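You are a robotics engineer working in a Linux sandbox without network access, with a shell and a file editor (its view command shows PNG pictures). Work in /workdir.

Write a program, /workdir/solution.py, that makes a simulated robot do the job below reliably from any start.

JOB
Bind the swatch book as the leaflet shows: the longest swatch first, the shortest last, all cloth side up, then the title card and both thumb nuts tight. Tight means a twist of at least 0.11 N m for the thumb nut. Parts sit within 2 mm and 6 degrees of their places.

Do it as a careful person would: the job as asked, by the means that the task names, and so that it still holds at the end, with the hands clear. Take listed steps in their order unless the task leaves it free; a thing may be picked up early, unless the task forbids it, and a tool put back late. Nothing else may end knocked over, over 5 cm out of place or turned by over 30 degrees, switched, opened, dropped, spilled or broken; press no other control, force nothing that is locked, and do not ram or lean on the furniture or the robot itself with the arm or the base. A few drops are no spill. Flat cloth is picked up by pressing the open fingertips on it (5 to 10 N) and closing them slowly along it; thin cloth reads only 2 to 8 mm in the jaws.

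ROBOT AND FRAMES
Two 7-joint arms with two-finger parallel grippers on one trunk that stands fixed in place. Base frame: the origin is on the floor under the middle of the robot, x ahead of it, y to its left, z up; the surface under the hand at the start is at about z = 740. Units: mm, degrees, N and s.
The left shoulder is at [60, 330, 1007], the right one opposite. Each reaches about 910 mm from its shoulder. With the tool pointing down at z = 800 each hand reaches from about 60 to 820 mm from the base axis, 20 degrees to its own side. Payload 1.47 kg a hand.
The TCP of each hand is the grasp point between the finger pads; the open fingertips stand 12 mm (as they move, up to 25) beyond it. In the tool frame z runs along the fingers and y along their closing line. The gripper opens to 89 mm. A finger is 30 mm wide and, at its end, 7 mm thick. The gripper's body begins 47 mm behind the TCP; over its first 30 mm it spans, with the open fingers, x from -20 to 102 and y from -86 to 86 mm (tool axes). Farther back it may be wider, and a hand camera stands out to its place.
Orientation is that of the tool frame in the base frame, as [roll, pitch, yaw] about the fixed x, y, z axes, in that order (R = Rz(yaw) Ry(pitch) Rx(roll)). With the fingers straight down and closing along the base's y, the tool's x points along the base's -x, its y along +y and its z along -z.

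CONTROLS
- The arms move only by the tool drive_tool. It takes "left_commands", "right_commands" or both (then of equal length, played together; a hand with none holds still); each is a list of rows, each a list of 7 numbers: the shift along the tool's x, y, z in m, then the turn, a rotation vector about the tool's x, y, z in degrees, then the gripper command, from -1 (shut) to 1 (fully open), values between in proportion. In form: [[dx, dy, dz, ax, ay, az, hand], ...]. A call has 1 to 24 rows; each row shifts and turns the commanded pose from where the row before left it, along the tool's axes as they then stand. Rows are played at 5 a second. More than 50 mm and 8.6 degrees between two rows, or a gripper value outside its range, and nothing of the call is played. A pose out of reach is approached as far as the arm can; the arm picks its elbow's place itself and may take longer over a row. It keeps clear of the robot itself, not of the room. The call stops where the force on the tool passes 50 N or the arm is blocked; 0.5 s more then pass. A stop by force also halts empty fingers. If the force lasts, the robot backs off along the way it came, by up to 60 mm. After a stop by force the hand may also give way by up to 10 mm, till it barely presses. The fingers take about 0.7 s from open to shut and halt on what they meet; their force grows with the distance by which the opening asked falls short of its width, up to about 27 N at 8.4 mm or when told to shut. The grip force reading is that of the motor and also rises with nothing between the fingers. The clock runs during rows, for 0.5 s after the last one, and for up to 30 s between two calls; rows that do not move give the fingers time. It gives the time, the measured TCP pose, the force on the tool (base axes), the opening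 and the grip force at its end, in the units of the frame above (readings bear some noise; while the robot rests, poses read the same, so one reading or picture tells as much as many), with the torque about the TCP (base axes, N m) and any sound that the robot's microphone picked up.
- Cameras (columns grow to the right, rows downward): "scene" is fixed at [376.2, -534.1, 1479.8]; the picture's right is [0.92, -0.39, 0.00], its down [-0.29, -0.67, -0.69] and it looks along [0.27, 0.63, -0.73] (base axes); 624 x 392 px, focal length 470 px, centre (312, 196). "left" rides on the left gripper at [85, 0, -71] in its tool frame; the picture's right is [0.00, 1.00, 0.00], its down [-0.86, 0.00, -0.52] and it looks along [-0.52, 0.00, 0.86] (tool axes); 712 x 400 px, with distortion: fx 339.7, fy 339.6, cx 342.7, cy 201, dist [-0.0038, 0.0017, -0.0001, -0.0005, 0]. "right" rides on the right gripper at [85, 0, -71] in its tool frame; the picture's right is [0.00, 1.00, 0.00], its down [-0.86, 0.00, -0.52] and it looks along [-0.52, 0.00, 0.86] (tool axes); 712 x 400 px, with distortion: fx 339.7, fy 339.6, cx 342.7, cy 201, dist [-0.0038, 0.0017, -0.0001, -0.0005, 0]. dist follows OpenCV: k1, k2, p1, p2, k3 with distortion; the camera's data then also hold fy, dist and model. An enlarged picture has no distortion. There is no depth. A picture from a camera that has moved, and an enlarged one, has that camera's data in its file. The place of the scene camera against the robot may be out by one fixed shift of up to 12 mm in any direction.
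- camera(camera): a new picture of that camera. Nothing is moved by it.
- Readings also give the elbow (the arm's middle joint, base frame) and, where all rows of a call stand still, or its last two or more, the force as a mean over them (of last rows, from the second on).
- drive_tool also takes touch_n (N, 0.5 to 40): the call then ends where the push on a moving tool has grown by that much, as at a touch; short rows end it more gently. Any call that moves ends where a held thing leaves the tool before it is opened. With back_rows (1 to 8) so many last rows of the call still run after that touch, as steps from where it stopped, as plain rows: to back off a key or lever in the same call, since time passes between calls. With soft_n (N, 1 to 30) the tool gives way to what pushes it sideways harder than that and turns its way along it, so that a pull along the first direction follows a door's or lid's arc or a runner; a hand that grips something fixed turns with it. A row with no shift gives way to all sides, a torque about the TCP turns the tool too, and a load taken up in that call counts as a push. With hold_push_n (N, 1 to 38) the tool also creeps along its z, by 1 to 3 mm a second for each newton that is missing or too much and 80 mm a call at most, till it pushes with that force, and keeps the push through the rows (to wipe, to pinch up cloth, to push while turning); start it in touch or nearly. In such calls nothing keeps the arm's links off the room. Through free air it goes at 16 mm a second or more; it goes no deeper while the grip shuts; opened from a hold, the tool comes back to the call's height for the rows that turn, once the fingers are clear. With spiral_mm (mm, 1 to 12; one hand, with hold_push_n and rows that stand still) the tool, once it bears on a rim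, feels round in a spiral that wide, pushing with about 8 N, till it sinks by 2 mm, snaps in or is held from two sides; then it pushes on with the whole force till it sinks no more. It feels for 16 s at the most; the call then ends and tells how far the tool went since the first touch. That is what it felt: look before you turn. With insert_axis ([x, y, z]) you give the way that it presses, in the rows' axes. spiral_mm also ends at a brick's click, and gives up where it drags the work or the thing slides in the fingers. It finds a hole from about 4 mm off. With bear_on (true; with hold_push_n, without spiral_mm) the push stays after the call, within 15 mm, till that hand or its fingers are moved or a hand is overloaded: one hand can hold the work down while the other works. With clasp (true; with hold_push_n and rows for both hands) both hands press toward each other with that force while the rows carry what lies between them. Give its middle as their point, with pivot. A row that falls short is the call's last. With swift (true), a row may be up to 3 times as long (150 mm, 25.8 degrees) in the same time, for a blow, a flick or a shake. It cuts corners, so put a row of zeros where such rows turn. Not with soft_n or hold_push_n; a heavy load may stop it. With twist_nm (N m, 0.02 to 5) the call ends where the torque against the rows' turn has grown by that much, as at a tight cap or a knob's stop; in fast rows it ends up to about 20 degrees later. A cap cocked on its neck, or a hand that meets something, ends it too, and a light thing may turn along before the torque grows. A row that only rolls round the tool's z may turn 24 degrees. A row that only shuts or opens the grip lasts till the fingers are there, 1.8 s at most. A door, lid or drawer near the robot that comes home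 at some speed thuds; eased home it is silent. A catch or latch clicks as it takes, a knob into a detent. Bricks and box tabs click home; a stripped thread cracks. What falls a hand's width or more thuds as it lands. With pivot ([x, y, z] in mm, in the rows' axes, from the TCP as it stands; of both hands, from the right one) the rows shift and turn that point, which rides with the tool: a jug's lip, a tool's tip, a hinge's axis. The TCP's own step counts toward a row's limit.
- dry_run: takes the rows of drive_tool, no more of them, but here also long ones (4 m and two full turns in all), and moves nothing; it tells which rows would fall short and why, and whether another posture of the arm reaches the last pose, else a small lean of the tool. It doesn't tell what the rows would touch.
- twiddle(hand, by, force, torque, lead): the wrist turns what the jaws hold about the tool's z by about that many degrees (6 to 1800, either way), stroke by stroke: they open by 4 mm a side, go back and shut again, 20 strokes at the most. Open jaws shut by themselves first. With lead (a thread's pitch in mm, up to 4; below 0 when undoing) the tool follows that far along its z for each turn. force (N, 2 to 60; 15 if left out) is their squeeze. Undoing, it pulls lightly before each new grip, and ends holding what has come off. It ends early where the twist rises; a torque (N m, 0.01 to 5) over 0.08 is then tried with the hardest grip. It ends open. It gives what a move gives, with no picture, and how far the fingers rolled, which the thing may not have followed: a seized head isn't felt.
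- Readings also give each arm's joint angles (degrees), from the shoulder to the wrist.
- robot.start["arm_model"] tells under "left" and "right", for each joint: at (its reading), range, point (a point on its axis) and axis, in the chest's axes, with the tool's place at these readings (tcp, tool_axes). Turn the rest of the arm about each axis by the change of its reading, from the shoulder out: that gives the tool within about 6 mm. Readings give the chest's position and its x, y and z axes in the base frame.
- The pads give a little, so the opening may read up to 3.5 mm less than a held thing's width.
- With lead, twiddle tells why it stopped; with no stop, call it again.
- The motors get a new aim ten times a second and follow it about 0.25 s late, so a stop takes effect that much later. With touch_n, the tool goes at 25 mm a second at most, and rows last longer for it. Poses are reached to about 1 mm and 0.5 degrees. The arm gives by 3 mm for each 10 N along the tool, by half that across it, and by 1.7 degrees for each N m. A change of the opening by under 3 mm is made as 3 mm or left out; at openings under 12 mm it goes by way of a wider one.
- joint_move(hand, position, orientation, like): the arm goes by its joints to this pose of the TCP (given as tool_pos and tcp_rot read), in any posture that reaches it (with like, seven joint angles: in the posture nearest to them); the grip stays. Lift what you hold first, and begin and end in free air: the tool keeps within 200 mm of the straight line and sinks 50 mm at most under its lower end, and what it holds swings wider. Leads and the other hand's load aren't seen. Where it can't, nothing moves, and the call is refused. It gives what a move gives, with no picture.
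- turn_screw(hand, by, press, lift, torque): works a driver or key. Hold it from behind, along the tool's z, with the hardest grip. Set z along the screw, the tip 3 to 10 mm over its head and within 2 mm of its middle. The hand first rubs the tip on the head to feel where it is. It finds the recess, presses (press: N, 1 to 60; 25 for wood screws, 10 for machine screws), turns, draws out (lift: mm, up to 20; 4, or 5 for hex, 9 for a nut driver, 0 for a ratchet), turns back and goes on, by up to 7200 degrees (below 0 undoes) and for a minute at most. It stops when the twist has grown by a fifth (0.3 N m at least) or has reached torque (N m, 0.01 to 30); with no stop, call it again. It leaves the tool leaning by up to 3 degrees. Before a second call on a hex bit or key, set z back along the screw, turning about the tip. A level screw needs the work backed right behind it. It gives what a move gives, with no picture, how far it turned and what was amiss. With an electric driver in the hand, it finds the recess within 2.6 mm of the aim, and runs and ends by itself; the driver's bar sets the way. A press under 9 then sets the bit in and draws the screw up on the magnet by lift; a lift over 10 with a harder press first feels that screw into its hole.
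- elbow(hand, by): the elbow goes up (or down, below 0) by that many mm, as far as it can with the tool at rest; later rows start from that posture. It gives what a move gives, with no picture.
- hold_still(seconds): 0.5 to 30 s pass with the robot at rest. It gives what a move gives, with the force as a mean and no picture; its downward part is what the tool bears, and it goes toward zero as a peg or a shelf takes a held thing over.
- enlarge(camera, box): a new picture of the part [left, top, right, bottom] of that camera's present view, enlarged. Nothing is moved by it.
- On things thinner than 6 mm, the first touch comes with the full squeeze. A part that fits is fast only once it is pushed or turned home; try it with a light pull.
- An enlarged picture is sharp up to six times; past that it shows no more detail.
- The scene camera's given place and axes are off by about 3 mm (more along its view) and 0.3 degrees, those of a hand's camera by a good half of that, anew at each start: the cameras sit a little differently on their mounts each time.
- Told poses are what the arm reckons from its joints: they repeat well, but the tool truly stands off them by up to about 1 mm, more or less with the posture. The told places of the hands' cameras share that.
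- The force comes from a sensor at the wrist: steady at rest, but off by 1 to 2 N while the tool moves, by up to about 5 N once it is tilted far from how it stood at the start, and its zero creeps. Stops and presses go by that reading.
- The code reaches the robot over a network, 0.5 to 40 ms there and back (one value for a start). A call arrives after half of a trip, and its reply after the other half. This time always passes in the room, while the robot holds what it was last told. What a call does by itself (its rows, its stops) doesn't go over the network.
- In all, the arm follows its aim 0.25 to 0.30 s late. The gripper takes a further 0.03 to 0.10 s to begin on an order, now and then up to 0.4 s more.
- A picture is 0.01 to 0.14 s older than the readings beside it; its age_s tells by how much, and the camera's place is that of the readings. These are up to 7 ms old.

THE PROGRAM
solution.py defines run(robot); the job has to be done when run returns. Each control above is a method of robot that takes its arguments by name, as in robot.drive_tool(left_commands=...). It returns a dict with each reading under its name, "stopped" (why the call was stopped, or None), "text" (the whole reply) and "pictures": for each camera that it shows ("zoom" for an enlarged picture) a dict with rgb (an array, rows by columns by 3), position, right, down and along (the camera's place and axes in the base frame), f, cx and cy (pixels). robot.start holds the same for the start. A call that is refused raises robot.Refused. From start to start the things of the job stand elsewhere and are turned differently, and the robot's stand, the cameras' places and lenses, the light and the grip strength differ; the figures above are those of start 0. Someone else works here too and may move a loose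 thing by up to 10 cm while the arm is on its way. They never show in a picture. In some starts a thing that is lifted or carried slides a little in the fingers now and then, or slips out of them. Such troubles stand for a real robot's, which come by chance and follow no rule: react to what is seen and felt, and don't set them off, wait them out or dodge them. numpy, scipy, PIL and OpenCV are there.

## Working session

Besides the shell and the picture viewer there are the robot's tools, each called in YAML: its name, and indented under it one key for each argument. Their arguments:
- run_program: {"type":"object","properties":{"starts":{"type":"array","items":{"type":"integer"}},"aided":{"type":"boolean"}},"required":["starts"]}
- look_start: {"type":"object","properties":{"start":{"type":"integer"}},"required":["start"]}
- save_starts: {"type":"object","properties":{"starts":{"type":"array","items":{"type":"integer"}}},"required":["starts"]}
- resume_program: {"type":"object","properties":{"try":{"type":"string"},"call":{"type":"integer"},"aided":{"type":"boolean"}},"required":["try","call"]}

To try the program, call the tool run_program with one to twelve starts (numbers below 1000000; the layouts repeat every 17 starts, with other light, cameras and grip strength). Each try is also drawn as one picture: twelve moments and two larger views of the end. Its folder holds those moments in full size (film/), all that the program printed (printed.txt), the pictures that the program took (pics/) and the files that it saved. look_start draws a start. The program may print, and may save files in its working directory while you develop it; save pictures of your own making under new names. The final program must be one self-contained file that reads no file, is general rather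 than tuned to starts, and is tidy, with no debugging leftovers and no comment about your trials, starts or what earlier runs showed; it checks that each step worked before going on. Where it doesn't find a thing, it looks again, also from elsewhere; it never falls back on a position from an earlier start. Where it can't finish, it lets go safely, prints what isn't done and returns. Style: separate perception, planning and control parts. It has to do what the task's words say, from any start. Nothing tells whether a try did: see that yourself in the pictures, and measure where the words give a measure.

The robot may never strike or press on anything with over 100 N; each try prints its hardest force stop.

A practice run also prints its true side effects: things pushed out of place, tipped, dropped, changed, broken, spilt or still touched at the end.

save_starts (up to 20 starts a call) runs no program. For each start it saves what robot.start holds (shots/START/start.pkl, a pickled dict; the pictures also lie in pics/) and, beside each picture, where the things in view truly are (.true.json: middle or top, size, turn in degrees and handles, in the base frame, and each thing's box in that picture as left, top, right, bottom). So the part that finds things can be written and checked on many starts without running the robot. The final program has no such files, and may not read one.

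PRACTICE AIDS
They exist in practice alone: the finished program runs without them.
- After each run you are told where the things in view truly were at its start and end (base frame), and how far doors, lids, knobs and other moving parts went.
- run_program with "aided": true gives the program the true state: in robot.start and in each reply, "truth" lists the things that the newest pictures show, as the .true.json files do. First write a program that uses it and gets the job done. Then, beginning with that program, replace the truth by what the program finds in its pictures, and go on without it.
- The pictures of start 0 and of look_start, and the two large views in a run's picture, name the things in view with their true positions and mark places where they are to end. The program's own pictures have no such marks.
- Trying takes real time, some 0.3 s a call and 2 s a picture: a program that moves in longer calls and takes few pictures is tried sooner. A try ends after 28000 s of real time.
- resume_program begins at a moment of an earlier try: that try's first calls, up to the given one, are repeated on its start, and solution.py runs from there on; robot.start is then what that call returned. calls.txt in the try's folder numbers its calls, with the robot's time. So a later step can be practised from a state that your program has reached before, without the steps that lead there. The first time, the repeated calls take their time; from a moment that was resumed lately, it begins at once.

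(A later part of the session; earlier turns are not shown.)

```bash
cd /workdir && cat src/f_plan.py src/g_control.py
```

```text
# ======================================================================================
# Planning
# ======================================================================================

SHOULDERS = {"left": np.array([60.0, 330.0, 1007.0]), "right": np.array([60.0, -330.0, 1007.0])}
UPPER_ARM, FOREARM, FOREARM_BEND, WRIST_OFFSET, WRIST_TO_TCP = 297.7, 351.2, 12.75, 76.0, 247.0
LOOK_HEIGHT = 55.0           # a thing is looked at from this far over its grip
NEAREST_GROUND = 380.0       # nothing is put down nearer to the robot
RIGHTING_LEAN = 62.0         # the hand's swing that lets a lying nut drop onto its end
ROUTE_STEP, TURN_STEP = 36.0, 8.0
FINGER_GAP = 1.5             # the least room under the fingers where they must not touch
FIRM_DEPTH, BARE_DEPTH = 2.4, 0.5          # how far down a card's sides the fingers should reach, and must
SLIDE_STEP, LONGEST_SLIDE = 9.0, 150.0
PUSH_GAP, PUSH_DEPTH = 5.0, 7.0            # how far behind a thing the fingertips go down, and how far under its top
TURNING_STYLE = (0, FINGER_HALF_WIDTH, 10)                 # ways to hold a nut: (lean, behind, depth)
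NUT_STYLES = ((0, FINGER_HALF_WIDTH, 11), (0, 7, 11), (0, 23, 11), (15, 6, 12), (25, 5, 12), (35, 5, 12), (42, 4, 12))


def leaning(lean, heading=0.0):
    """The tool pointing down, its camera toward the heading, its fingers then swung that way by lean."""
    return turn(z=heading) @ turn(y=-lean) @ turn(x=180)


def on_corner(lean, width):
    """The tool's pose that has the fingers' lowest corner at the origin."""
    return leaning(lean) @ shift(FINGER_HALF_WIDTH, 0, -tip_reach(width))


def tool_heading(tool):
    """The way that the camera's side of the tool faces, read off the jaws' level closing line."""
    return heading_of(tool[:3, 1]) + 90


def bearing(hand, point):
    return heading_of(point - SHOULDERS[hand])


def wrist_roll(hand, tool):
    return (tool_heading(tool) - bearing(hand, tool[:3, 3]) + 180) % 360 - 180


def strain(hand, tool):
    """What a pose costs the arm: it grows near full stretch, a straight wrist and the end of its roll."""
    axis = tool[:3, 2]
    span = tool[:3, 3] - WRIST_TO_TCP * axis - SHOULDERS[hand]
    along, across = span @ axis, np.linalg.norm(np.cross(span, axis)) - WRIST_OFFSET
    stretch = np.hypot(along, across)
    spare = UPPER_ARM + FOREARM - stretch
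    if spare < 8 or stretch < 200:
        return np.inf
    droop = np.degrees(np.arccos((FOREARM ** 2 + stretch ** 2 - UPPER_ARM ** 2) / (2 * FOREARM * stretch)))
    bend = np.degrees(np.arctan2(across, along)) - droop - FOREARM_BEND
    roll = abs(wrist_roll(hand, tool))
    if bend < 10 or roll > 140:
        return np.inf
    return max(40 - spare, 0) / 10 + max(30 - bend, 0) / 7 + max(roll - 60, 0) / 40


@lru_cache(maxsize=None)
def gripper_points(opening):
    """Points all over the gripper, in the tool frame."""
    points = []
    for low, high in np.vstack([finger_boxes(opening), BODY_BOXES]):
        step = 3 if high[2] > 5 else 8
        grid = np.array(list(product(*(np.linspace(a, b, int((b - a) / step) + 2) for a, b in zip(low, high)))))
        points.append(grid[(np.isclose(grid, low) | np.isclose(grid, high)).any(1)])
    return np.vstack(points)


def room_for_jaws(relief, tool, width, opening, margin):
    """How far jaws that grip a width at this pose, and come or go with their tips as deep, could sink."""
    opened = tool @ shift(z=tip_reach(width) - tip_reach(opening))
    return min(relief.room(carry(pose, gripper_points(round(gap))), margin)
               for pose, gap in ((tool, width), (opened, opening)))


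def withdrawn(tool, way):
    """The tool drawn that far up, square to the line on which its jaws close."""
    return shift(*way * unit(UP - tool[:3, 1] * tool[2, 1])) @ tool


@dataclass
class Grip:
    """One way to take a thing. Of the poses that a round thing may be said to have, pose is the one meant."""
    pose: np.ndarray
    hold: np.ndarray           # the tool's pose in the thing's frame, once the jaws are shut
    width: float
    depth: float               # how far the fingers reach down its side
    least_depth: float
    cost: float
    hand: str = None
    opening: float = None      # of the jaws on their way in
    goal: np.ndarray = None    # the thing's pose where it is to go

    @property
    def tool(self):
        return self.pose @ self.hold


def card_grips(card, depth, least_depth, for_threading):
    """Across the long edges, with the camera toward the holes. For threading, the camera has to see past them.
    A card with one edge on the ground is better taken askew, by jaws more level than it lies."""
    farthest, roll = -card.rectangle[0] - 4, np.degrees(np.arcsin(card.pose[2, 1]))
    if for_threading:
        styles = product(range(0, 43, 6), np.arange(14, min(farthest, 62) + 1, 4))
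        askews, best, tolerance = {np.clip(roll, -5, 5)}, min(farthest - 4, 45), 20
    else:
        styles = [*product((0, 10, 24, 36), np.linspace(farthest, -2, int(farthest / 10))),
                  (0, farthest + 11), (0, farthest + 22)]
        askews, best, tolerance = {np.clip(roll, -most, most) for most in (0, 10, 22)}, farthest / 2 - 8, 40
    for (lean, behind), askew in product(styles, askews):
        edge = carry(turn(x=abs(askew)), (0, CARD_WIDTH / 2, 0))
        hold = shift(-behind) @ turn(x=-askew) @ shift(z=-depth - edge[2]) @ on_corner(lean, 2 * edge[1])
        yield Grip(card.pose, hold, 2 * edge[1], depth, least_depth,
                   abs(lean - 10) / 12 + abs(behind - best) / tolerance + abs(askew) / 15)


def nut_hold(lean, behind, depth):
    """The tool's pose in the frame of a standing nut, with the fingers' lowest corner that far behind and down."""
    return shift(-behind, 0, NUT_HEIGHT / 2 - depth) @ on_corner(lean, 2 * NUT_RADIUS)


def nut_grips(nut, for_turning):
    """Across the knurling. A nut that is to be turned has to lie on the tool's axis."""
    width, middle = 2 * NUT_RADIUS, nut.pose[:3, 3]
    if not nut.upright:
        for side in () if for_turning else (0, 180):
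            pose = level_pose(middle, heading_of(nut.pose[:3, 2]) + side) @ turn(y=90)
            hold = turn(y=-90) @ shift(-5, 0, 1 - NUT_RADIUS) @ on_corner(0, width)
            yield Grip(pose, hold, width, 2 * NUT_RADIUS - 1, NUT_RADIUS + 3, 0)
        return
    for (lean, behind, depth), heading in product([TURNING_STYLE] if for_turning else NUT_STYLES, range(0, 360, 10)):
        least = depth - (1.5 if for_turning else 6 if lean == 0 else 4)
        yield Grip(level_pose(middle, heading), nut_hold(lean, behind, depth), width, depth, least,
                   lean / 20 + (lean == 0 and behind != FINGER_HALF_WIDTH))


def choose_grip(grips, goals, relief, hand_at_work, hands=HANDS):
    """The cheapest grip with which one hand reaches the thing and one of its goals, given as (cost, pose);
    None if there is none. Without goals it only has to reach the thing."""
    options, ends = [], {}
    for grip, hand in product(grips, hands):
        key = hand, grip.hold.tobytes()
        if key not in ends:
            ends[key] = min(((strain(hand, goal @ grip.hold) + cost, goal) for cost, goal in goals),
                            key=lambda end: end[0], default=(np.inf, None)) if goals is not None else (0, None)
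        cost = grip.cost + ends[key][0] + (hand != hand_at_work)
        if np.isfinite(cost):
            cost += max(strain(hand, grip.tool), strain(hand, raised(grip.tool, LOOK_HEIGHT)))
            options.append(replace(grip, hand=hand, goal=ends[key][1], cost=cost))
    best = None
    for grip in sorted((grip for grip in options if np.isfinite(grip.cost)), key=lambda grip: grip.cost):
        if best and grip.cost >= best.cost:
            break
        for spare, margin, penalty in ((14, 4, 0.0), (10, 3, 1.0), (8, 2, 2.5), (6, 1, 5.0)):
            lost = max(-room_for_jaws(relief, grip.tool, grip.width, grip.width + spare, margin), 0)
            cost = grip.cost + penalty + lost * (1 + 4 * abs(grip.tool[2, 0]))      # shallow grips need level tips
            if grip.depth - lost >= grip.least_depth and (not best or cost < best.cost):
                best = replace(grip, cost=cost, opening=grip.width + spare, depth=grip.depth - lost,
                               hold=inverse(grip.pose) @ withdrawn(grip.tool, lost))
            if not lost:
                break
    return best


def free_places(scene, relief, thing):
    """Level, empty places to put a thing down, from where one hand can take it on to the posts: (cost, pose)."""
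    def cost_of(pose):
        onward = min(sum(strain(hand, at @ shift(-20, 0, 20) @ leaning(lean)) for at in (pose, scene.book)) + lean / 5
                     for hand, lean in product(HANDS, (0, 15, 30) if is_card else (0,)))
        return onward + distance(pose, thing.pose) / 150

    is_card = isinstance(thing, Card)
    outline = underside(thing.box, 6) * (1, 1.3, 0) if is_card else np.vstack([ring(22), ring(10)])
    places = []
    for x, y, heading in product(range(-330, 71, 20), range(-550, 551, 25), (0, 90, -90) if is_card else (0,)):
        pose = scene.book @ level_pose((x, y, 0), heading)
        pose[2, 3] = scene.ground(pose[:3, 3])
        around = carry(pose, outline)
        if around[:, 0].min() > NEAREST_GROUND and relief.room(around, 10) > -1 \
                and relief.under(around).min() > pose[2, 3] - 1:
            places.append((cost_of(pose), pose))
    places = sorted((place for place in places if np.isfinite(place[0])), key=lambda place: place[0])[:60]
    if is_card:
        goals = [(cost + 3, raised(pose, CARD_THICKNESS)) for cost, pose in places]
        if relief.room(carry(thing.home, underside(thing.box)), 1) > -1 and np.isfinite(cost_of(thing.home)):
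            goals.append((cost_of(thing.home), thing.home))
        return goals
    if thing.upright:
        return [(cost, pose @ shift(z=NUT_HEIGHT / 2) @ turn(z=heading))
                for (cost, pose), heading in product(places, (-45, 0, 45))]
    return [(cost, pose @ shift(z=10) @ turn(z=heading) @ turn(y=90 - RIGHTING_LEAN))
            for (cost, pose), heading in product(places, (-90, -60, 60, 90))]


@dataclass
class Slide:
    """One way to slide a thing along: by pushing its side with the fingertips, or else by pressing on it."""
    tool: np.ndarray           # the pose toward which the tool feels down
    opening: float
    way: np.ndarray            # of the tool
    presses: bool
    cost: float
    hand: str = None
    end: np.ndarray = None     # the thing's pose afterwards


def slide_poses(thing, step, relief):
    """The poses through which a thing passes when it is slid along step by step, until it meets something."""
    points, pose = box_points(thing.box), thing.pose
    for _ in range(int(LONGEST_SLIDE / SLIDE_STEP)):
        slack = min(relief.room(carry(pose, points), -1), 0) - 1
        blocked = any(relief.room(carry(pose, points) + share * step, -1) < slack for share in (0.33, 0.67, 1))
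        pose = shift(*step) @ pose
        if blocked or carry(pose, thing.box.mean(0))[0] < NEAREST_GROUND:
            return
        pose = relief.rested(pose, thing.box, -1) if isinstance(thing, Card) else pose
        yield pose


def pushes(thing, end, relief):
    """The fingertips go down behind the thing, as deep as they find room on all their way."""
    way = (end - thing.pose)[:3, 3] * (1, 1, 0)
    ahead, aside = unit(way), np.cross(UP, unit(way))
    points, middle = box_points(thing.box, 2), carry(thing.pose, thing.box.mean(0))
    along, across = (carry(thing.pose, points) - middle) @ ahead, (carry(thing.pose, points) - middle) @ aside
    for offset, opening, lean, quarter in product((0, 7, -7, 14, -14), (14, 0), (0, 15, 30), range(4)):
        contact = points[(along < along.min() + 3) & (abs(across - offset) < 4)]
        posture = leaning(lean, heading_of(ahead) + 90 * quarter)
        gripper = carry(posture, gripper_points(opening))
        tips = gripper[gripper[:, 2] < gripper[:, 2].min() + 10]
        if not len(contact) or (lean and quarter != 2):
            continue
        top = min(carry(pose, contact)[:, 2].max() for pose in (thing.pose, end))
        place = middle + offset * aside + (along.min() - PUSH_GAP - (tips @ ahead).max()) * ahead
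        place[2] = top - PUSH_DEPTH - tips[:, 2].min()
        run = way + PUSH_GAP * ahead
        rooms = [relief.room(gripper + place + share * run, 2) for share in np.linspace(0, 1, 16)]
        sink = min(rooms[0] if min(rooms) > rooms[0] - 0.5 else min(rooms) - FINGER_GAP, 0)
        if PUSH_DEPTH + sink >= FIRM_DEPTH:
            tool = shift(*place + (sink - 1.5 * (sink == rooms[0])) * UP) @ posture
            yield Slide(tool, opening, run, False, abs(offset) / 5 + (opening == 0) + lean / 15 - sink / 3)


def presses(thing, end, relief):
    """The shut fingertips on its middle take along a thing that lies flat, but not surely."""
    top = carry(thing.pose, thing.box.mean(0)) + UP * np.ptp(thing.box[:, 2]) / 2
    for lean, heading in product((0, 15, 30), (0, -45, 45)) if thing.pose[2, 2] > 0.99 else ():
        tool = shift(*top) @ turn(z=heading) @ on_corner(lean, 0) @ shift(-FINGER_HALF_WIDTH * (lean == 0))
        if relief.room(carry(tool, gripper_points(0)), 2) > -2:
            yield Slide(raised(tool, -PUSH_DEPTH), 0, (end - thing.pose)[:3, 3] * (1, 1, 0), True, 25 + lean / 15)


def choose_slide(thing, grip_at, relief, hand_at_work, tried):
    """Where the jaws find no room: the cheapest slide to a pose at which grip_at(pose) finds a grip; None if
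    there is none. The ways in tried have failed."""
    best = Slide(None, 0, None, False, np.inf)
    for twelfth in sorted(range(12), key=lambda twelfth: twelfth % 3):
        step = carry(turn(z=heading_of(thing.pose[:3, 0]) + 30 * twelfth), (SLIDE_STEP, 0, 0))
        kinds = (presses,) if twelfth % 3 and isinstance(thing, Card) else (pushes, presses)
        if any(angle_between(step, way) < 20 for way in tried) or (best.cost < 25 and pushes not in kinds):
            continue
        had_grip = False
        for count, end in enumerate(slide_poses(thing, step, relief)):
            if count / 2 >= best.cost:
                break
            grip = grip_at(end)
            for kind, hand in product(kinds if grip else (), HANDS):
                for slide in kind(thing, end, relief):
                    cost = (slide.cost + count / 2 + grip.cost / 3 + 3 * (not had_grip) + (hand != hand_at_work)
                            + max(strain(hand, tool) for tool in (slide.tool, shift(*slide.way) @ slide.tool)))
                    best = replace(slide, cost=cost, hand=hand, end=end) if cost < best.cost else best
            had_grip = bool(grip)
    return best if best.hand else None


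def close_to(tool, other):
    return distance(tool, other) < 25 and np.linalg.norm(rotation_vector(inverse(tool) @ other)) < 20


def in_sight(tool, point):
    return angle_between(carry(inverse(tool), point) - CAMERA_PLACE, CAMERA_SIGHT) < 24


def viewpoint(spot, height, hand_at_work, relief=None, hands=HANDS):
    """The hand and tool pose from which to look at a spot, with the camera that far over it."""
    options = []
    for hand, lean, share in product(hands, (0, 10, 20, 30, 40, 50), (0, 0.5, 1)):
        posture = leaning(lean, share * bearing(hand, spot))
        sight = posture[:3, :3] @ CAMERA_SIGHT
        tool = shift(*spot + sight * height / sight[2]) @ posture @ shift(*-CAMERA_PLACE)
        if not relief or relief.room(carry(tool, gripper_points(round(OPEN))), 12) > 15:
            cost = strain(hand, tool) + abs(lean - 22) / 15 + share + 1.5 * (hand != hand_at_work)
            options.append((cost, hand, tool))
    cost, hand, tool = min(options, key=lambda option: option[0], default=(np.inf, None, None))
    return (hand, tool) if np.isfinite(cost) else None


def steps(start, end, stride):
    """Poses from start to end, that far apart at most and no more than one row's turn."""
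    rotation, way = rotation_vector(inverse(start) @ end), end[:3, 3] - start[:3, 3]
    count = int(np.ceil(max(np.linalg.norm(way) / stride, np.linalg.norm(rotation) / TURN_STEP) - 1e-3))
    return [shift(*share * way) @ start @ turn(*share * rotation) for share in np.arange(1, count + 1) / max(count, 1)]


def route(hand, start, end, relief, load, clearance, lowest):
    """Waypoints that keep the load, given as points in the tool frame, that clear over the relief and not
    under the height lowest. They draw back toward the robot where that spares a climb."""
    def drawn_back(way):
        limit = max(start[0, 3], end[0, 3]) - way
        turns = [start, *(shift(x=min(limit - pose[0, 3], 0)) @ pose for pose in (start, end)), end]
        rolls = [wrist_roll(hand, pose) for pose in turns[1:3]]
        if abs(rolls[0] - rolls[1]) > 120:
            middle = (turns[1][:3, 3] + turns[2][:3, 3]) / 2
            turns.insert(2, shift(*middle) @ leaning(0, bearing(hand, middle) + np.mean(rolls)))
        poses = [start]
        for a, b in pairwise(turns):
            poses += steps(a, raised(b, a[2, 3] - b[2, 3]), ROUTE_STEP)
        least = []
        for pose in poses:
            points = carry(pose, load)
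            room = min(points[:, 2].min() - lowest, relief.room(points, 8) - clearance if relief else np.inf)
            least.append(pose[2, 3] - room)
        least = ndimage.maximum_filter1d(least, 3, mode="nearest")
        heights = np.minimum(np.maximum.accumulate(least), np.maximum.accumulate(least[::-1])[::-1])
        if np.isfinite(lowest):
            heights = np.maximum(heights, np.linspace(start[2, 3], end[2, 3], len(poses)))
        return [raised(pose, height - pose[2, 3]) for pose, height in zip(poses, heights)] + [end]

    def cost(poses):
        base = min(start[2, 3], end[2, 3])
        return sum(distance(a, b) * (1 + (b[2, 3] - base) / 25) for a, b in pairwise([start] + poses))

    return min((drawn_back(way) for way in (0, 30, 60, 90, 140, 200)), key=cost)
# ======================================================================================
# Control
# ======================================================================================

class Mishap(Exception):
    """A step didn't work; it may be tried again."""


class Arm:
    """One arm with its gripper and camera."""
    ROWS_PER_CALL, ROLL_PER_ROW, BUMP = 24, 22.0, 8.0
    EASY_POSTURE = [0.0, 15.0, 0.0, 115.0, 0.0, 50.0, 0.0]

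    def __init__(self, robot, hand):
        self.robot, self.hand = robot, hand
        self.readings = robot.start
        self.opening = OPEN            # the one last asked for
        self.camera_places = []
        picture = robot.start["pictures"][hand]
        self.camera_axes = np.array([picture["right"], picture["down"], picture["along"]]) @ self.tool[:3, :3]
        self.lens, self.picture_size = picture, np.array(np.shape(picture["rgb"])[1::-1])

    def reading(self, name):
        return self.readings[f"{self.hand}_{name}"]

    @property
    def tool(self):
        pose = shift(*self.reading("tool_pos"))
        pose[:3, :3] = Rotation.from_euler("xyz", self.reading("tcp_rot"), degrees=True).as_matrix()
        return pose

    @property
    def width(self):
        return self.reading("width")

    def row(self, step=np.eye(4)):
        return [*map(float, step[:3, 3] / 1000), *map(float, rotation_vector(step)), 2 * self.opening / OPEN - 1]

    def play(self, rows, **options):
        """Plays the rows and tells whether they were stopped."""
        for first in range(0, len(rows), self.ROWS_PER_CALL):
            commands = {f"{self.hand}_commands": rows[first:first + self.ROWS_PER_CALL]}
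            self.readings = self.robot.drive_tool(**commands, **options)
            if self.readings["stopped"]:
                return True
        return False

    def rows_through(self, waypoints, stride):
        poses = [self.tool]
        for end in waypoints:
            poses += steps(poses[-1], end, stride)
        return [self.row(inverse(a) @ b) for a, b in pairwise(poses)]

    def move(self, *waypoints, stride=45.0):
        """Through free air. A long way may end a little off, which a second move makes good."""
        for way in (waypoints, waypoints[-1:]):
            if self.play(self.rows_through(way, stride) + [self.row()]):
                lost = "left the tool" in self.readings["stopped"]
                raise Mishap(f"the {self.hand} hand " + ("lost its load" if lost else "was stopped on its way"))
            if np.linalg.norm(self.reading("force")) > self.BUMP:
                self.play(self.rows_through([raised(self.tool, 25)], 12))
                raise Mishap(f"the {self.hand} hand met something on its way")
            if distance(self.tool, waypoints[-1]) < 4:
                return
        raise Mishap(f"the {self.hand} hand fell short of its aim")

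    def feel(self, end, force, stride=2.5):
        """Slowly toward end; tells whether it was stopped on the way."""
        return self.play(self.rows_through([end], stride) + [self.row()], touch_n=force)

    def drag(self, way, push):
        """Sideways while the tool keeps pushing."""
        self.play([self.row()] * 2 + self.rows_through([shift(*way) @ self.tool], 5.0), hold_push_n=push)

    def ease(self):
        """A tool that presses on something stands off its aim: it is drawn up until it is free."""
        for _ in range(3):
            if np.linalg.norm(self.reading("force")) > 1.5:
                self.play(self.rows_through([raised(self.tool, 8)], 8) + [self.row()])

    def settle(self, end, point, tolerance):
        """Moves to end until a point that rides with the tool stands within tolerance of its place there."""
        for _ in range(5):
            miss, askew = carry(self.tool, point) - carry(end, point), rotation_vector(self.tool @ inverse(end))[2]
            if np.linalg.norm(miss * (1, 1, 0.4)) < tolerance and abs(askew) < 0.4:
                break
            self.move(end, stride=20)

    def set_jaws(self, opening):
        self.opening = opening
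        self.play([self.row()] * 2)

    def run_down(self, pitch, torque):
        """Turns what stands between the jaws down its thread; tells whether it came to bear that torque."""
        for _ in range(5):
            self.readings = self.robot.twiddle(hand=self.hand, by=1800, lead=pitch, torque=torque)
            self.opening = self.width
            if self.readings["stopped"]:
                return "torque asked" in self.readings["stopped"]
        return False

    def unwind(self):
        """Rolls the wrist to the middle of its range, which brings the camera to the far side."""
        model = self.robot.start["arm_model"][self.hand]
        angle = -self.reading("joint angles")[6] * np.sign(np.dot(model["axis"][6], model["tool_axes"][2]))
        count = int(abs(angle) / self.ROLL_PER_ROW) + 1
        self.play([self.row(turn(z=angle / count))] * count)

    @property
    def twisted(self):
        """Whether the upper arm has rolled over, so that the shoulder would soon reach its end."""
        shoulder, _, upper_arm = np.abs(self.reading("joint angles")[:3])
        return shoulder > 115 or upper_arm > 90

    def untwist(self):
        """Brings the elbow up over the line to the hand. The hand swings meanwhile, so it needs room."""
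        with suppress(self.robot.Refused):
            self.readings = self.robot.joint_move(hand=self.hand, position=self.reading("tool_pos"),
                                                  orientation=self.reading("tcp_rot"), like=self.EASY_POSTURE)

    @property
    def camera_place(self):
        return np.median(self.camera_places, axis=0) if self.camera_places else CAMERA_PLACE

    def look(self):
        """A whole picture. The first ones also show, by the fingers, where the camera sits."""
        picture = self.robot.camera(camera=self.hand)["pictures"][self.hand]
        if len(self.camera_places) < 5 and self.width > OPEN - 1:
            place = locate_camera(picture, self.tool, self.width)
            self.camera_places += [] if place is None else [place]
        return View(picture, self.tool, self.camera_place, self.width)

    def look_closely(self, points):
        """An enlarged picture that holds the points."""
        local = (carry(inverse(self.tool), points) - self.camera_place) @ self.camera_axes.T
        pixels = local[:, :2] / local[:, 2:] * self.lens["f"] + (self.lens["cx"], self.lens["cy"])
        size = self.picture_size * np.clip((np.ptp(pixels, axis=0) / self.picture_size).max(), 1 / 6, 1)
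        low = np.clip((pixels.min(0) + pixels.max(0) - size) / 2, 0, self.picture_size - size)
        reply = self.robot.enlarge(camera=self.hand, box=[int(edge) for edge in (*low, *(low + size))])
        return View(reply["pictures"]["zoom"], self.tool, self.camera_place, self.width)
```

```bash
cd /workdir && cat src/d_find.py src/e_scene.py; cat dev/t_bore.py; cat dev/t_findnut.py; cat dev/build.py; cat dev/x_drop.py
```

```text
# ======================================================================================
# Perception: finding things without a guess
# ======================================================================================

class TopView:
    """A view flattened onto a level plane, around the spot under the camera."""

    def __init__(self, view, z, cell):
        self.z, self.cell = z, cell
        span = min(1.3 * (view.eye[2] - z), 400)
        xs, ys = (np.arange(middle - span, middle + span, 10.0) for middle in view.eye[:2])
        rows, columns = np.nonzero(view.flatten(shift(z=z), xs, ys)[1])
        self.xs, self.ys = (np.arange(part.min() - 10, part.max() + 10, cell) for part in (xs[rows], ys[columns]))
        self.image, self.seen = view.flatten(shift(z=z), self.xs, self.ys)

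    def peaks(self, score, least, apart):
        """The points where the score is highest for some way around, the best first."""
        size = 2 * int(apart / self.cell) + 1
        rows, columns = np.nonzero((score >= least) & (score == ndimage.maximum_filter(score, size)) & self.seen)
        order = np.argsort(-score[rows, columns])
        return [(np.array([self.xs[rows[i]], self.ys[columns[i]], self.z]), (rows[i], columns[i])) for i in order]

    def around(self, channel, radius):
        """A channel's values in twelve directions around every cell."""
        return np.array([np.roll(channel, np.round(step[:2] / self.cell).astype(int), (0, 1))
                         for step in ring(radius, count=12)])

    def matches(self, marks, grounds, headings, least):
        """The poses at which a pattern shows: brassy rectangles (marks) against plain ones (grounds)."""
        outline = np.vstack([box_of(rectangle, 0, 0) for rectangle in (*marks, *grounds)])
        brass = np.where(self.seen, self.image[..., 3], 0).astype(np.float32)
        scores = []
        for heading in headings:
            turned = carry(turn(z=heading), outline)[:, :2] / self.cell
            low, high = np.floor(turned.min(0)).astype(int), np.ceil(turned.max(0)).astype(int)
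            grid = np.stack(np.broadcast_arrays(*np.ogrid[low[0]:high[0] + 1, low[1]:high[1] + 1], 0), -1)
            local = carry(turn(z=-heading), grid * self.cell)
            marked, plain = (np.any([within(local, part) for part in parts], axis=0) for parts in (marks, grounds))
            area = (marked | plain).astype(np.float32)
            pattern = area * (marked - marked.sum() / area.sum())
            likeness, total, energy = (cv2.filter2D(image, -1, kernel.astype(np.float32), anchor=(-low[1], -low[0]))
                                       for image, kernel in ((brass, pattern), (brass, area), (brass ** 2, area)))
            spread = energy - total ** 2 / area.sum() + area.sum() * 0.02 ** 2
            scores.append(likeness / np.sqrt(spread * (pattern ** 2).sum()))
        best = np.argmax(scores, axis=0)
        return [level_pose(point, headings[best[cell]]) for point, cell in self.peaks(np.max(scores, 0), least, 40)]


def find_swatches(view, z):
    """Swatches show as two dark holes in a white header. Most lie level, at about the height z."""
    top = TopView(view, z, 1.0)
    white = ndimage.gaussian_filter(top.image[..., :3].min(-1), 1.0)
    rim = top.around(white, 5.0).min(0)
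    holes = [point for point, _ in top.peaks((rim - white) / (rim + 25), 0.12, 5)[:80]]
    edges, cards = Card().edges(), []
    for a, b in combinations(holes, 2):
        if not 0.5 < np.linalg.norm(a - b) / np.ptp(HOLE_PLACES) < 1.3:
            continue
        best = Fit(None, 0.72)
        for rolls, pitches, loose in (((0,), (0,), 3), (range(-56, 57, 8), range(-30, 31, 10), 8)):
            poses = [pose for pair, roll, pitch in product(((a, b), (b, a)), rolls, pitches)
                     for pose in [pose_by_holes(view, *pair, roll) @ turn(y=pitch)] if -22 < pose[2, 3] - z < 45]
            if poses and best.support < 0.92:
                start = poses[np.argmax(edge_scores(view, edges, poses))]
                fit = fit_edges(view, lambda *_: edges, start, (5, 5, 5, loose, loose, 5))
                best = fit if fit.support > best.support + 0.05 * (best.pose is not None) else best
        if best.pose is not None and looks_like_swatch(view, best.pose):
            pose = about_as_high(view, best.pose, z)
            cards.append(Card(measure_length(view, pose), pose, sharpness(view, best)))
    return cards


def about_as_high(view, pose, z):
    """Distance and tilt show poorly from afar: a card that may lie level at the height z is taken to."""
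    far = (view.eye[2] - z) / 300
    if abs(pose[2, 3] - z) > 14 * far ** 2 or angle_between(pose[:3, 2], UP) > 10 * far:
        return pose
    return level_pose(view.at_height(pose[:3, 3], z), heading_of(pose[:3, 0]))


def pose_by_holes(view, left, right, roll):
    """The pose of a card whose holes lie on the lines of sight through two points, the left one raised by roll."""
    rays = np.array([left, right]) - view.eye
    rays /= -rays[:, 2:]
    spacing, roll = np.ptp(HOLE_PLACES), np.radians(roll)
    apart, offset = rays[0] - rays[1], -spacing * np.sin(roll) * rays.mean(0)
    depth = np.roots([apart @ apart, 2 * apart @ offset, offset @ offset - spacing ** 2]).real.max()
    across = depth * apart + offset
    middle = view.eye + depth * rays.mean(0) - spacing * np.sin(roll) * apart / 4
    return level_pose(middle, heading_of(across) - 90) @ turn(x=np.degrees(roll))


def find_title(view, z):
    """The title card shows as two lines of gold on plain dark grey. It may lean against something."""
    def likeliest(starts, least):
        fits = [fit_edges(view, title.edges, slide_to_edges(view, title.edges(view, start), start, 3),
                          (4, 4, 6, 8, 8, 6)) for start in starts]
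        fits = [fit for fit in fits if fit.support > least and looks_like_title(view, fit.pose)]
        return max(fits, key=lambda fit: fit.support, default=None)

    title, lines = Card(TITLE_LENGTH), [(low, -21, high, 21) for low, high in TITLE_LINES]
    lettering = np.array([np.mean(TITLE_LINES), 0, 0])
    guesses = [guess @ shift(*lettering) @ turn(z=half) @ shift(*-lettering)
               for guess in TopView(view, z, 2.0).matches(lines, [title.rectangle], np.arange(0, 360, 10), 0.55)[:4]
               for half in (0, 180)]
    fit = likeliest(guesses, 0.6)
    if not fit or fit.support < 0.9:
        starts = [pose for guess in guesses[:2] for pose in best_leans(view, title, guess, lettering)]
        fit = likeliest(starts, max(fit.support + 0.05 if fit else 0, 0.88)) or fit
    return [Card(TITLE_LENGTH, about_as_high(view, fit.pose, z), sharpness(view, fit))] if fit else []


def best_leans(view, card, level, point):
    """The likeliest of the poses that show a point of a card, and the line across it there, as a level one does."""
    spot = carry(level, point)
    axis = unit(np.cross(level[:3, 1], view.eye - spot))
    tilts = [turn(*roll * axis) @ shift(*-spot) @ level @ shift(*point) @ turn(z=swivel) @ turn(y=pitch)
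             for roll, swivel, pitch in product(range(-56, 57, 8), (-3, 3), range(-40, 41, 10))]
    places = [shift(*view.at_height(spot, spot[2] + height)) for height in range(-8, 33, 8)]
    poses = np.concatenate([place @ np.array(tilts) @ shift(*-point) for place in places])
    scores = edge_scores(view, card.edges(view, level), poses, max(1.5, 1.5 * view.scale(spot)))
    return poses[np.argsort(-scores)[:3]]


def looks_like_title(view, pose):
    plain = np.vstack([view.patch(pose, part) for part in ((-11, -12, 11, 12), (-11, -25, -6, 25), (6, -25, 11, 25))])
    grey = plain.mean(0)
    gold = np.array([view.patch(pose, (low, -16, high, 16)).mean(0) for low, high in TITLE_LINES]) / grey
    return (np.all(plain.std(0) < 0.15 * grey + 2) and grey.min() > 0.55 * grey.max()
            and np.all(gold[:, 0] > 1.15) and np.all(gold[:, 0] > 1.1 * gold[:, 2]))


def looks_like_swatch(view, pose):
    header, cloth = (view.patch(pose, (x, -25, x + 3, 25)).mean(0) for x in (CLOTH_START + 1.5, CLOTH_START - 4))
    return (cloth / header).min() < 0.88 and header.min() > 0.65 * header.max()


def sharpness(view, fit):
    """Near things that are seen from straight above, and wholly, are placed best."""
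    sight = view.eye - fit.pose[:3, 3]
    return fit.support ** 2 * sight[2] / (sight @ sight)


def find_nuts(view, z, relief):
    """Nuts show as small spots of brass."""
    top = TopView(view, z, 1.5)
    brass = ndimage.gaussian_filter(top.image[..., 3], 2.0)
    surroundings = np.sort(top.around(brass, 17), axis=0)[8]
    nuts = []
    for point, _ in top.peaks(brass - np.maximum(surroundings, 0), 0.27, 12)[:12]:
        spot = relief.resting(view, point, NUT_HEIGHT / 2)
        fit = fit_nut(view, spot, 6)
        if fit and view.shows(carry(fit.pose, ring(NUT_RADIUS))):
            pose = shift(*view.at_height(fit.pose[:3, 3], spot[2]) - fit.pose[:3, 3]) @ fit.pose
            nuts.append(Nut(pose, sharpness(view, fit), fit.support))
    return nuts


def find_book(view, table):
    """The book lies between wooden rails on a green board."""
    board = table + BOARD_THICKNESS
    for guess in TopView(view, board + RAIL_HEIGHT, 3.0).matches(RAILS, BESIDE_RAILS, np.arange(-45, 46, 3), 0.45)[:3]:
        guess[2, 3] = board + BACK_THICKNESS + POST_HEIGHT
        pose = locate(view, rail_edges, guess, 5, (5, 5, 0.2, 0.1, 0.1, 3), 0.75)
        if pose is not None:
            return pose
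    return None


def find_leaflet(views, book, table):
    """The leaflet leans back from just behind the board: first its foot is sought, then its sides."""
    def best(runs, poses):
        edges = [Edge(run, "lighter") for run in runs]
        return poses[np.argmax(sum(edge_scores(view, edges, poses, 2.5) for view in views))]

    _, left, foot, right = sides((0, -LEAFLET_WIDTH / 2, 130, LEAFLET_WIDTH / 2), step=6)
    behind = level_pose((*book[:2, 3], table), heading_of(book[:3, 0])) @ shift(x=BOARD[2])
    pose = best([foot[np.abs(foot[:, 1]) < 120]], [behind @ shift(x) @ turn(z=heading) @ turn(y=-LEAFLET_SLOPE)
                                                   for x in range(6, 40, 2) for heading in range(-6, 7)])
    return best([left, right], [pose @ shift(y=y) for y in range(-200, 200, 2)])
# ======================================================================================
# Perception: what is known of the scene
# ======================================================================================

FAINT = 1e-9                 # the sharpness of a pose that any new sight replaces


class Scene:
    """The book, the leaflet and the loose parts as they were last seen."""

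    def __init__(self):
        self.table = TABLE_ABOUT
        self.book = self.leaflet = None
        self.cards = [Card(length) for length in (*SWATCH_LENGTHS, TITLE_LENGTH)]      # the loose ones, in their order
        self.strangers = []                    # swatches that were seen without their tails
        self.unmeasured = []                   # and those whose tails don't show from anywhere
        self.nuts, self.blocks = [], []
        self.bound = []                        # the cards on the posts, from the back up
        self.closed_posts = []                 # the places of the posts that carry a nut
        self.tight_posts = set()

    @property
    def stack_top(self):
        """The height of the top card, or of the back, in the book's frame."""
        return CARD_THICKNESS * len(self.bound) - POST_HEIGHT

    @property
    def next_seat(self):
        return self.book @ shift(z=self.stack_top + CARD_THICKNESS)

    @property
    def loose(self):
        return [thing for thing in self.cards + self.strangers + self.nuts if thing.sharpness]

    def lying_on(self, pose, rectangle):
        """The loose things that reach over a rectangle of a pose's xy plane."""
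        def reaches_over(thing):
            points = carry(inverse(pose) @ thing.pose, box_points(thing.box))
            heights = points[within(points, rectangle, -2), 2]
            return len(heights) and heights.mean() > 0

        return [thing for thing in self.cards + self.nuts if thing.sharpness and reaches_over(thing)]

    def obstacle_to(self, thing):
        """The next thing to clear away from the stack, or from a card that is to go there; None if all is clear."""
        def on_top_of(thing):
            return self.lying_on(thing.pose, thing.rectangle) if isinstance(thing, Card) else []

        area = thing.rectangle if isinstance(thing, Card) else self.bound[-1].rectangle
        on_stack = [other for other in self.lying_on(self.book @ shift(z=self.stack_top), area) if other is not thing]
        obstacle = next(iter(on_top_of(thing) + on_stack), None)
        return next(iter(on_top_of(obstacle)), obstacle)

    def set_book(self, pose):
        """Where the book has clearly shifted, the board has, with all that is on it."""
        pose = level_pose(pose[:3, 3], heading_of(pose[:3, 0]))
        if self.book is not None and not self.on_posts(pose, 3):
            motion = pose @ inverse(self.book)
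            self.blocks = [motion @ block for block in self.blocks]
            for thing in self.cards + self.nuts + self.bound:
                if thing.pose is not None:
                    thing.pose, thing.sharpness = motion @ thing.pose, min(thing.sharpness, FAINT)
            for card in self.cards:
                card.home = None if card.home is None else motion @ card.home
        self.book = pose

    def take_in_cards(self, view):
        z = self.table + BOARD_THICKNESS + BLOCK_SIZE[2] + CARD_THICKNESS
        for seen in find_swatches(view, z) + find_title(view, z) if self.cards else ():
            if self.believable(view, seen):
                self.merge_card(seen)
        self.strangers = [stranger for stranger in self.strangers
                          if not any(card.sharpness and card.lies_at(stranger.pose) for card in self.cards)]

    def believable(self, view, card):
        """The leaflet's drawings can pass for cards, and the posts for holes."""
        if self.behind_leaflet(view, card.pose[:3, 3]):
            return False
        if not all(self.before_post(view, carry(card.pose, (0, y, 0))) for y in HOLE_PLACES):
            return True
        return fit_edges(view, card.edges, card.pose, (3, 3, 5, 4, 4, 2)).support > 0.9

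    def merge_card(self, seen):
        """A card is known again by its place or, if it was lost or moved, by its length."""
        alike = next((card for card in self.cards if card.length == seen.length), None)
        here = [card for card in self.cards if card.sharpness and card.lies_at(seen.pose)]
        if alike and not alike.sharpness:
            known = alike
        elif here:
            known = here[0] if seen.sharpness > here[0].sharpness and here[0].is_title == seen.is_title else None
        elif self.on_posts(seen.pose, 12):
            known = None
        else:
            known = alike
            if not seen.length and not any(other.lies_at(seen.pose) for other in self.strangers + self.unmeasured):
                self.strangers.append(seen)
        if known:
            known.pose, known.sharpness = untilted(seen.pose, UP, 2.5), seen.sharpness

    def settled_nut(self, view, nut):
        """A nut's distance shows poorly. It rests on what lies under it."""
        middle, height = nut.pose[:3, 3], NUT_HEIGHT / 2 if nut.upright else NUT_RADIUS
        return shift(*Relief(self, self.nuts, with_posts=False).resting(view, middle, height) - middle) @ nut.pose

    def settled_card(self, view, card):
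        """A card's tilt shows poorly. Of the ways in which it can rest, the one most like what was seen is taken."""
        def unlikeness(pose):
            roll, pitch, _ = rotation_vector(inverse(card.pose) @ pose)
            return np.linalg.norm([(pose[2, 3] - card.pose[2, 3]) / 1.5, roll / 2.5, pitch / 4])

        reliefs = Relief(self, [card]), Relief(self, self.loose, with_posts=False)
        poses = [relief.rested(card.pose, card.box, margin) for relief, margin in product(reliefs, (-5, -3, 0))]
        best = min(poses, key=unlikeness)
        if unlikeness(best) > 2.5:
            return card.pose
        return shift(*view.at_height(card.pose[:3, 3], best[2, 3]) - best[:3, 3]) @ best

    def take_in_nuts(self, view):
        """Other yellow spots can pass for nuts: only the likeliest are kept, one for each open post."""
        relief = Relief(self, self.nuts, with_posts=False)
        for seen in find_nuts(view, self.table + BOARD_THICKNESS + NUT_HEIGHT / 2, relief):
            spot = seen.pose[:3, 3]
            if self.behind_leaflet(view, spot) or self.before_post(view, spot):
                continue
            known = next((nut for nut in self.nuts if np.hypot(*(nut.pose[:3, 3] - spot)[:2]) < NUT_HEIGHT), seen)
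            known.likeness = max(known.likeness, seen.likeness)
            if known is seen:
                self.nuts.append(seen)
            elif seen.sharpness > known.sharpness:
                known.pose, known.sharpness = seen.pose, seen.sharpness
        self.nuts = sorted(self.nuts, key=lambda nut: -nut.likeness)[:len(HOLE_PLACES) - len(self.closed_posts)]

    def lose(self, thing):
        """The thing isn't where it was; what lies around it may have shifted, too."""
        self.nuts = [nut for nut in self.nuts if nut is not thing]
        for other in self.cards + self.nuts:
            other.sharpness = min(other.sharpness, FAINT)
        thing.sharpness, self.strangers, self.unmeasured = 0.0, [], []

    def note_blocks(self):
        """The blocks that the cards rest on stay behind when these are taken."""
        z = self.table + BOARD_THICKNESS + BLOCK_SIZE[2] + CARD_THICKNESS
        for card in self.cards:
            card.home = level_pose((*card.pose[:2, 3], z), heading_of(card.pose[:3, 0]))
            for x in (0, 2 * HEADER_END - card.length):
                self.blocks.append(card.home @ shift(x, 0, -CARD_THICKNESS))

    def ground(self, point):
        on_board = within(carry(inverse(self.book), point), BOARD, 1.0)
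        return self.table + BOARD_THICKNESS * on_board

    def on_posts(self, pose, tolerance=9.0):
        holes = [(0, y, 0) for y in HOLE_PLACES]
        return np.abs(carry(inverse(self.book) @ pose, holes) - holes)[:, :2].max() < tolerance

    def behind_leaflet(self, view, point):
        eye, point = carry(inverse(self.leaflet), [view.eye, point])
        crossing = eye + (point - eye) * eye[2] / (eye[2] - point[2])
        return within(crossing, (0, -LEAFLET_WIDTH / 2, LEAFLET_LENGTH, LEAFLET_WIDTH / 2))

    def before_post(self, view, point):
        """Whether the line of sight through a point passes the brass of a post, or of the nut on it."""
        heights = self.book[2, 3] + np.arange(self.stack_top, 8, 2)
        ray = carry(inverse(self.book), [view.at_height(point, z) for z in heights])
        return any(np.hypot(ray[:, 0], ray[:, 1] - y).min() < (NUT_RADIUS + 2 if y in self.closed_posts else 6)
                   for y in HOLE_PLACES)

    def solids(self, without, with_posts, berth):
        """All that stands on the table, as (pose, box); the loose things are taken to be higher by berth."""
        board = -POST_HEIGHT - BACK_THICKNESS
        parts = [box_of(BOARD, board - BOARD_THICKNESS, board), box_of(BACK, board, -POST_HEIGHT)]
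        parts += [box_of(rail, board, board + RAIL_HEIGHT) for rail in RAILS]
        if with_posts:
            parts += [box_of((-3, y - 3, 3, y + 3), board, 0) for y in HOLE_PLACES]
            parts += [Nut.box + (0, y, self.stack_top + NUT_HEIGHT / 2) for y in self.closed_posts]
        block = corners(np.multiply(BLOCK_SIZE, (-0.5, -0.5, -1)), np.multiply(BLOCK_SIZE, (0.5, 0.5, 0)))
        leaflet = box_of((-6, -LEAFLET_WIDTH / 2 - 6, LEAFLET_LENGTH + 6, LEAFLET_WIDTH / 2 + 6), 0, 6)
        loose = [(raised(thing.pose, berth), thing.box) for thing in self.loose if thing not in without]
        return ([(self.book, box) for box in parts] + [(pose, block) for pose in self.blocks]
                + [(card.pose, card.box) for card in self.bound] + loose + [(self.leaflet, leaflet)])


class Relief:
    """The heights of all that stands on the table, on a 1 mm grid."""
    LOW, SIZE = np.array([150, -850]), (1050, 1800)

    def __init__(self, scene, without=(), with_posts=True, berth=0.0):
        slices = []
        for pose, box in scene.solids(without, with_posts, berth):
            low, high = box.min(0), box.max(0)
            steps = (np.abs(pose[2, :2]) * (high - low)[:2]).astype(int) + 2
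            xs, ys = (np.linspace(low[axis], high[axis], steps[axis]) for axis in range(2))
            slices += [carry(pose, box_of((x0, y0, x1, y1), low[2], high[2]))
                       for (x0, x1), (y0, y1) in product(pairwise(xs), pairwise(ys))]
        heights = np.full(self.SIZE, scene.table, np.float32)
        for points in sorted(slices, key=lambda points: points[:, 2].max()):
            outline = np.round(points[:, :2] - self.LOW)[:, ::-1].astype(np.int32)
            cv2.fillConvexPoly(heights, cv2.convexHull(outline), float(points[:, 2].max()))
        self.widened = {0: heights}

    def under(self, points, margin=0):
        """The greatest height within margin of each point; with a margin below 0, the least."""
        if margin not in self.widened:
            disc = cv2.getStructuringElement(cv2.MORPH_ELLIPSE, (2 * abs(margin) + 1,) * 2)
            self.widened[margin] = (cv2.dilate if margin > 0 else cv2.erode)(self.widened[0], disc)
        cells = np.clip(np.round(points[:, :2] - self.LOW).astype(int), 0, np.subtract(self.SIZE, 1))
        return self.widened[margin][cells[:, 0], cells[:, 1]]

    def room(self, points, margin):
        """How far the points could sink; below 0, how far they have to rise."""
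        return (points[:, 2] - self.under(points, margin)).min()

    def rested(self, pose, box, margin):
        """The pose in which a flat thing comes to rest there: with its middle as low as the relief lets it be."""
        points = carry(pose, underside(box, 2))
        middle = underside(box).mean(0)
        x, y, _ = carry(pose, middle)
        points[:, 2] = self.under(points, margin)
        faces = ConvexHull(np.vstack([points, (x, y, 0)])).equations
        faces = faces[faces[:, 2] > 0.05]
        heights = -(faces @ (x, y, 0, 1)) / faces[:, 2]
        tilt = swing(pose[:3, 2], faces[np.argmin(heights), :3])
        return shift(x, y, heights.min()) @ tilt @ shift(*-pose[:3, 3]) @ pose @ shift(*-middle)

    def resting(self, view, point, height):
        """The first place on the line of sight through a point that is that high over what lies under it."""
        ray = np.array([view.at_height(point, z) for z in point[2] + np.arange(45, -20, -0.2)])
        return ray[np.argmax(ray[:, 2] - height <= self.under(ray))]
import sys,os,pickle; sys.path.insert(0,'/workdir/dev')
from lib import *; load(globals(),'abcdef')
from multiprocessing import Pool
def one(f):
    rows=[]
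    try: L=runlog(f)
    except Exception: return rows
    for n,e in sorted(L.items()):
        if not e['truth'] or 'dist' not in e['picture'] or e['width']<80: continue
        v=view_at(globals(),L,n)
        for t in e['truth']:
            if 'nut' not in t['name'] or t['centre'][2]>785: continue
            p=np.array(t['centre'])
            if not v.shows(carry(shift(*p),ring(11))) or angle_between(v.eye-p,UP)>50: continue
            st=fit_edges(v,Nut.edges,slide_to_edges(v,Nut.edges(v,shift(*p)),shift(*p),6),(3,3,1,1,1,1))
            vals=v.sample(v.project(carry(raised(st.pose,7),[ring(r) for r in (1,5.5)])))[0]
            c=v.project(p); r=int(13*v.scale(p))+1
            crop=cv2.resize(cv2.getRectSubPix(np.ascontiguousarray(e['picture']['rgb']),(2*r,2*r),tuple(map(float,c))),(80,80),interpolation=cv2.INTER_CUBIC)
            rows.append(dict(f=f,n=n,tilt=t['tilt'],d=np.linalg.norm(v.eye-p),ang=angle_between(v.eye-p,UP),sup=st.support,vals=vals,crop=crop,p=p))
    return rows
runs=[os.path.basename(d) for d in sorted(glob.glob('/workdir/runs/0*')) if os.path.exists(d+'/log.pkl')]
with Pool(2) as P: R=sum(P.map(one,runs,1),[])
pickle.dump(R,open('/tmp/bore.pkl','wb')); print(len(R))
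import sys,re,glob,os; sys.path.insert(0,'/workdir/dev')
from lib import *; load(globals(),'abcdef')
from multiprocessing import Pool
NUT_LIKENESS=0.3
def one(f):
    L=runlog(f); out=[]
    for n,e in L.items():
        if 'dist' not in e['picture'] or not e['truth'] or n<18: continue
        try: sc=scene_at(globals(),f,max(n,30))
        except ValueError: continue
        v=view_at(globals(),L,n); T=[t for t in e['truth'] if t['name']=='thumb nut']
        N=[x for x in find_nuts(v,756.,Relief(sc,sc.nuts,with_posts=False)) if not (sc.behind_leaflet(v,x.pose[:3,3]) or sc.before_post(v,x.pose[:3,3]))]
        for x in N:
            d=min([np.linalg.norm(x.pose[:2,3]-t['centre'][:2]) for t in T]+[99]); out.append((f,n,'real' if d<9 else 'phantom',x.likeness,x.upright,d,x.pose[:3,3]))
        for t in T:
            c=np.array(t['centre'],float)
            if v.shows(c+ring(12)) and np.linalg.norm(v.eye-c)<420 and not any(np.linalg.norm(x.pose[:2,3]-c[:2])<9 for x in N): out.append((f,n,'missed',0,t['tilt']<45,np.linalg.norm(v.eye-c),c))
    return out
if __name__=='__main__':
    R=sum(Pool(4).map(one,sys.argv[1:]),[])
    for k in ('real','phantom'):
        for up in (True,False):
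            a=np.array([r[3] for r in R if r[2]==k and r[4]==up]); print(k,'up' if up else 'lying',len(a),np.percentile(a,[0,5,25,50,75,95,100]) if len(a) else '', (a>0.58).sum())
    print('err',np.percentile([r[5] for r in R if r[2]=='real'],[50,90,100]))
    for r in [r for r in R if r[2]=='missed'][:12]+sorted([r for r in R if r[2]=='phantom'],key=lambda r:-r[3])[:12]: print(r)
import sys,pickle,base64,zlib; sys.path.insert(0,'/workdir/dev')
from lib import source
src=source()
if 'final' not in sys.argv: src+=open('/workdir/dev/footer.py').read()
if 'resume' in sys.argv:
    i=sys.argv.index('resume'); f,n=sys.argv[i+1],int(sys.argv[i+2]); S=pickle.load(open(f'/workdir/runs/{f}/states.pkl','rb'))
    n=max(k for k in S if k<=n); print('resume from call',n,'of',sorted(S))
    src+='\nimport base64,zlib\n_ST=_pk.loads(zlib.decompress(base64.b64decode(%r)))\n'%base64.b64encode(zlib.compress(pickle.dumps(S[n])))
    src+='Workplace.__init__=lambda s,robot:_restore(s,robot,_ST,%d)\nWorkplace.prepare=Workplace.survey=lambda s:None\n'%n
for a in sys.argv[1:]:
    if a.endswith('.py'): src+='\n'+open(a).read()
compile(src,'solution.py','exec')
open('/workdir/solution.py','w').write(src); print(len(src.split('\n')),'lines')
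# practice harness: lets go of the load at a random point of some carries
_P_CARD, _P_NUT, _NUTS = 0.4, 0.5, True
_travel = Workplace.travel
def _tr(s, hand, tool):
    rng = _S.setdefault('rng', np.random.default_rng(int(abs(s.arm.robot.start['left_tool_pos'][0] * 1000 + s.arm.robot.start['right_tool_pos'][1] * 10))))
    count = _S.setdefault('drops', {})
    key = s.held.name if isinstance(s.held, Card) else 'nut%d' % len(s.scene.closed_posts)
    if s.held and distance(s.arm.tool, tool) > 60 and count.get(key, 0) < 2 and rng.random() < (_P_CARD if isinstance(s.held, Card) else _P_NUT):
        count[key] = count.get(key, 0) + 1
        arm = s.arm
        def move(*waypoints, stride=45.0):
            del arm.move
            rows = arm.rows_through(waypoints, stride)[:23]
            k = int(rng.integers(max(1, len(rows) - 7), len(rows) + 1))
            rows = (rows + [arm.row()])[:k + 1]
            for r in rows[-2:]: r[6] = 2 * (s.grip.width + 12) / OPEN - 1
            arm.play(rows); arm.set_jaws(0)
            print('FORCED', key, 'row', k)
            raise Mishap('DROP ' + key[4:7])
        arm.move = move
    return _travel(s, hand, tool)
Workplace.travel = _tr
if not _NUTS: Binder.close = lambda s, y: None
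```

```bash
cd /workdir && cat dev/ed.py && python dev/t_findnut.py 028_start11 026_start13 028_start3 2>&1 | cut -c1-200 | head -40
```

```text
def sub(p,a,b,c=1):
    p='/workdir/src/'+p; s=open(p).read(); assert s.count(a)>=1,(p,a); open(p,'w').write(s.replace(a,b) if c==0 else s.replace(a,b,c))
def between(p,a,b,new):
    p='/workdir/src/'+p; s=open(p).read(); i=s.index(a); j=s.index(b,i) if b else len(s); open(p,'w').write(s[:i]+new+s[j:])
real up 73 [0.7  0.84 1.03 1.1  1.14 1.19 1.25] 73
real lying 53 [0.52 0.54 0.65 0.73 0.81 0.9  0.92] 49
phantom up 2 [0.7  0.71 0.72 0.74 0.76 0.78 0.79] 2
phantom lying 4 [0.51 0.51 0.52 0.53 0.56 0.61 0.63] 1
err [1.02 2.03 3.16]
('028_start11', 302, 'missed', 0, True, np.float64(177.92875399552364), array([ 817., -147.,  747.]))
('028_start11', 324, 'missed', 0, False, np.float64(301.1041856059195), array([639.,  84., 757.]))
('028_start11', 381, 'missed', 0, True, np.float64(276.0143430767346), array([664., 167., 790.]))
('028_start11', 387, 'missed', 0, True, np.float64(277.3818800160776), array([664., 167., 790.]))
('028_start11', 393, 'missed', 0, True, np.float64(277.16366416666676), array([664., 167., 790.]))
('028_start11', 399, 'missed', 0, True, np.float64(277.0397790581814), array([664., 167., 790.]))
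('028_start11', 405, 'missed', 0, True, np.float64(277.16397983393813), array([664., 167., 790.]))
('028_start11', 411, 'missed', 0, True, np.float64(276.89566961786505), array([664., 167., 790.]))
('028_start11', 417, 'missed', 0, True, np.float64(275.78460629249383), array([664., 167., 790.]))
('028_start11', 423, 'missed', 0, True, np.float64(275.8572220128528), array([664., 167., 790.]))
('028_start11', 429, 'missed', 0, True, np.float64(277.05830970222934), array([664., 167., 790.]))
('028_start11', 433, 'missed', 0, True, np.float64(185.28796552882736), array([ 817., -147.,  747.]))
('026_start13', 240, 'phantom', np.float64(0.7857142857142857), np.True_, 99, array([564.13, 164.73, 773.8 ]))
('028_start11', 324, 'phantom', np.float64(0.7023809523809523), np.True_, np.float64(11.462988208792027), array([650.46,  84.03, 756.  ]))
('028_start3', 593, 'phantom', np.float64(0.6250000000000001), np.False_, 99, array([ 519.3 , -188.75,  757.4 ]))
('028_start3', 623, 'phantom', np.float64(0.5347222222222222), np.False_, 99, array([ 519.85, -188.36,  757.8 ]))
('028_start3', 581, 'phantom', np.float64(0.5273972602739726), np.False_, 99, array([ 522.03, -186.7 ,  759.6 ]))
('028_start11', 111, 'phantom', np.float64(0.505952380952381), np.False_, 99, array([505.18, -26.44, 762.6 ]))
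```

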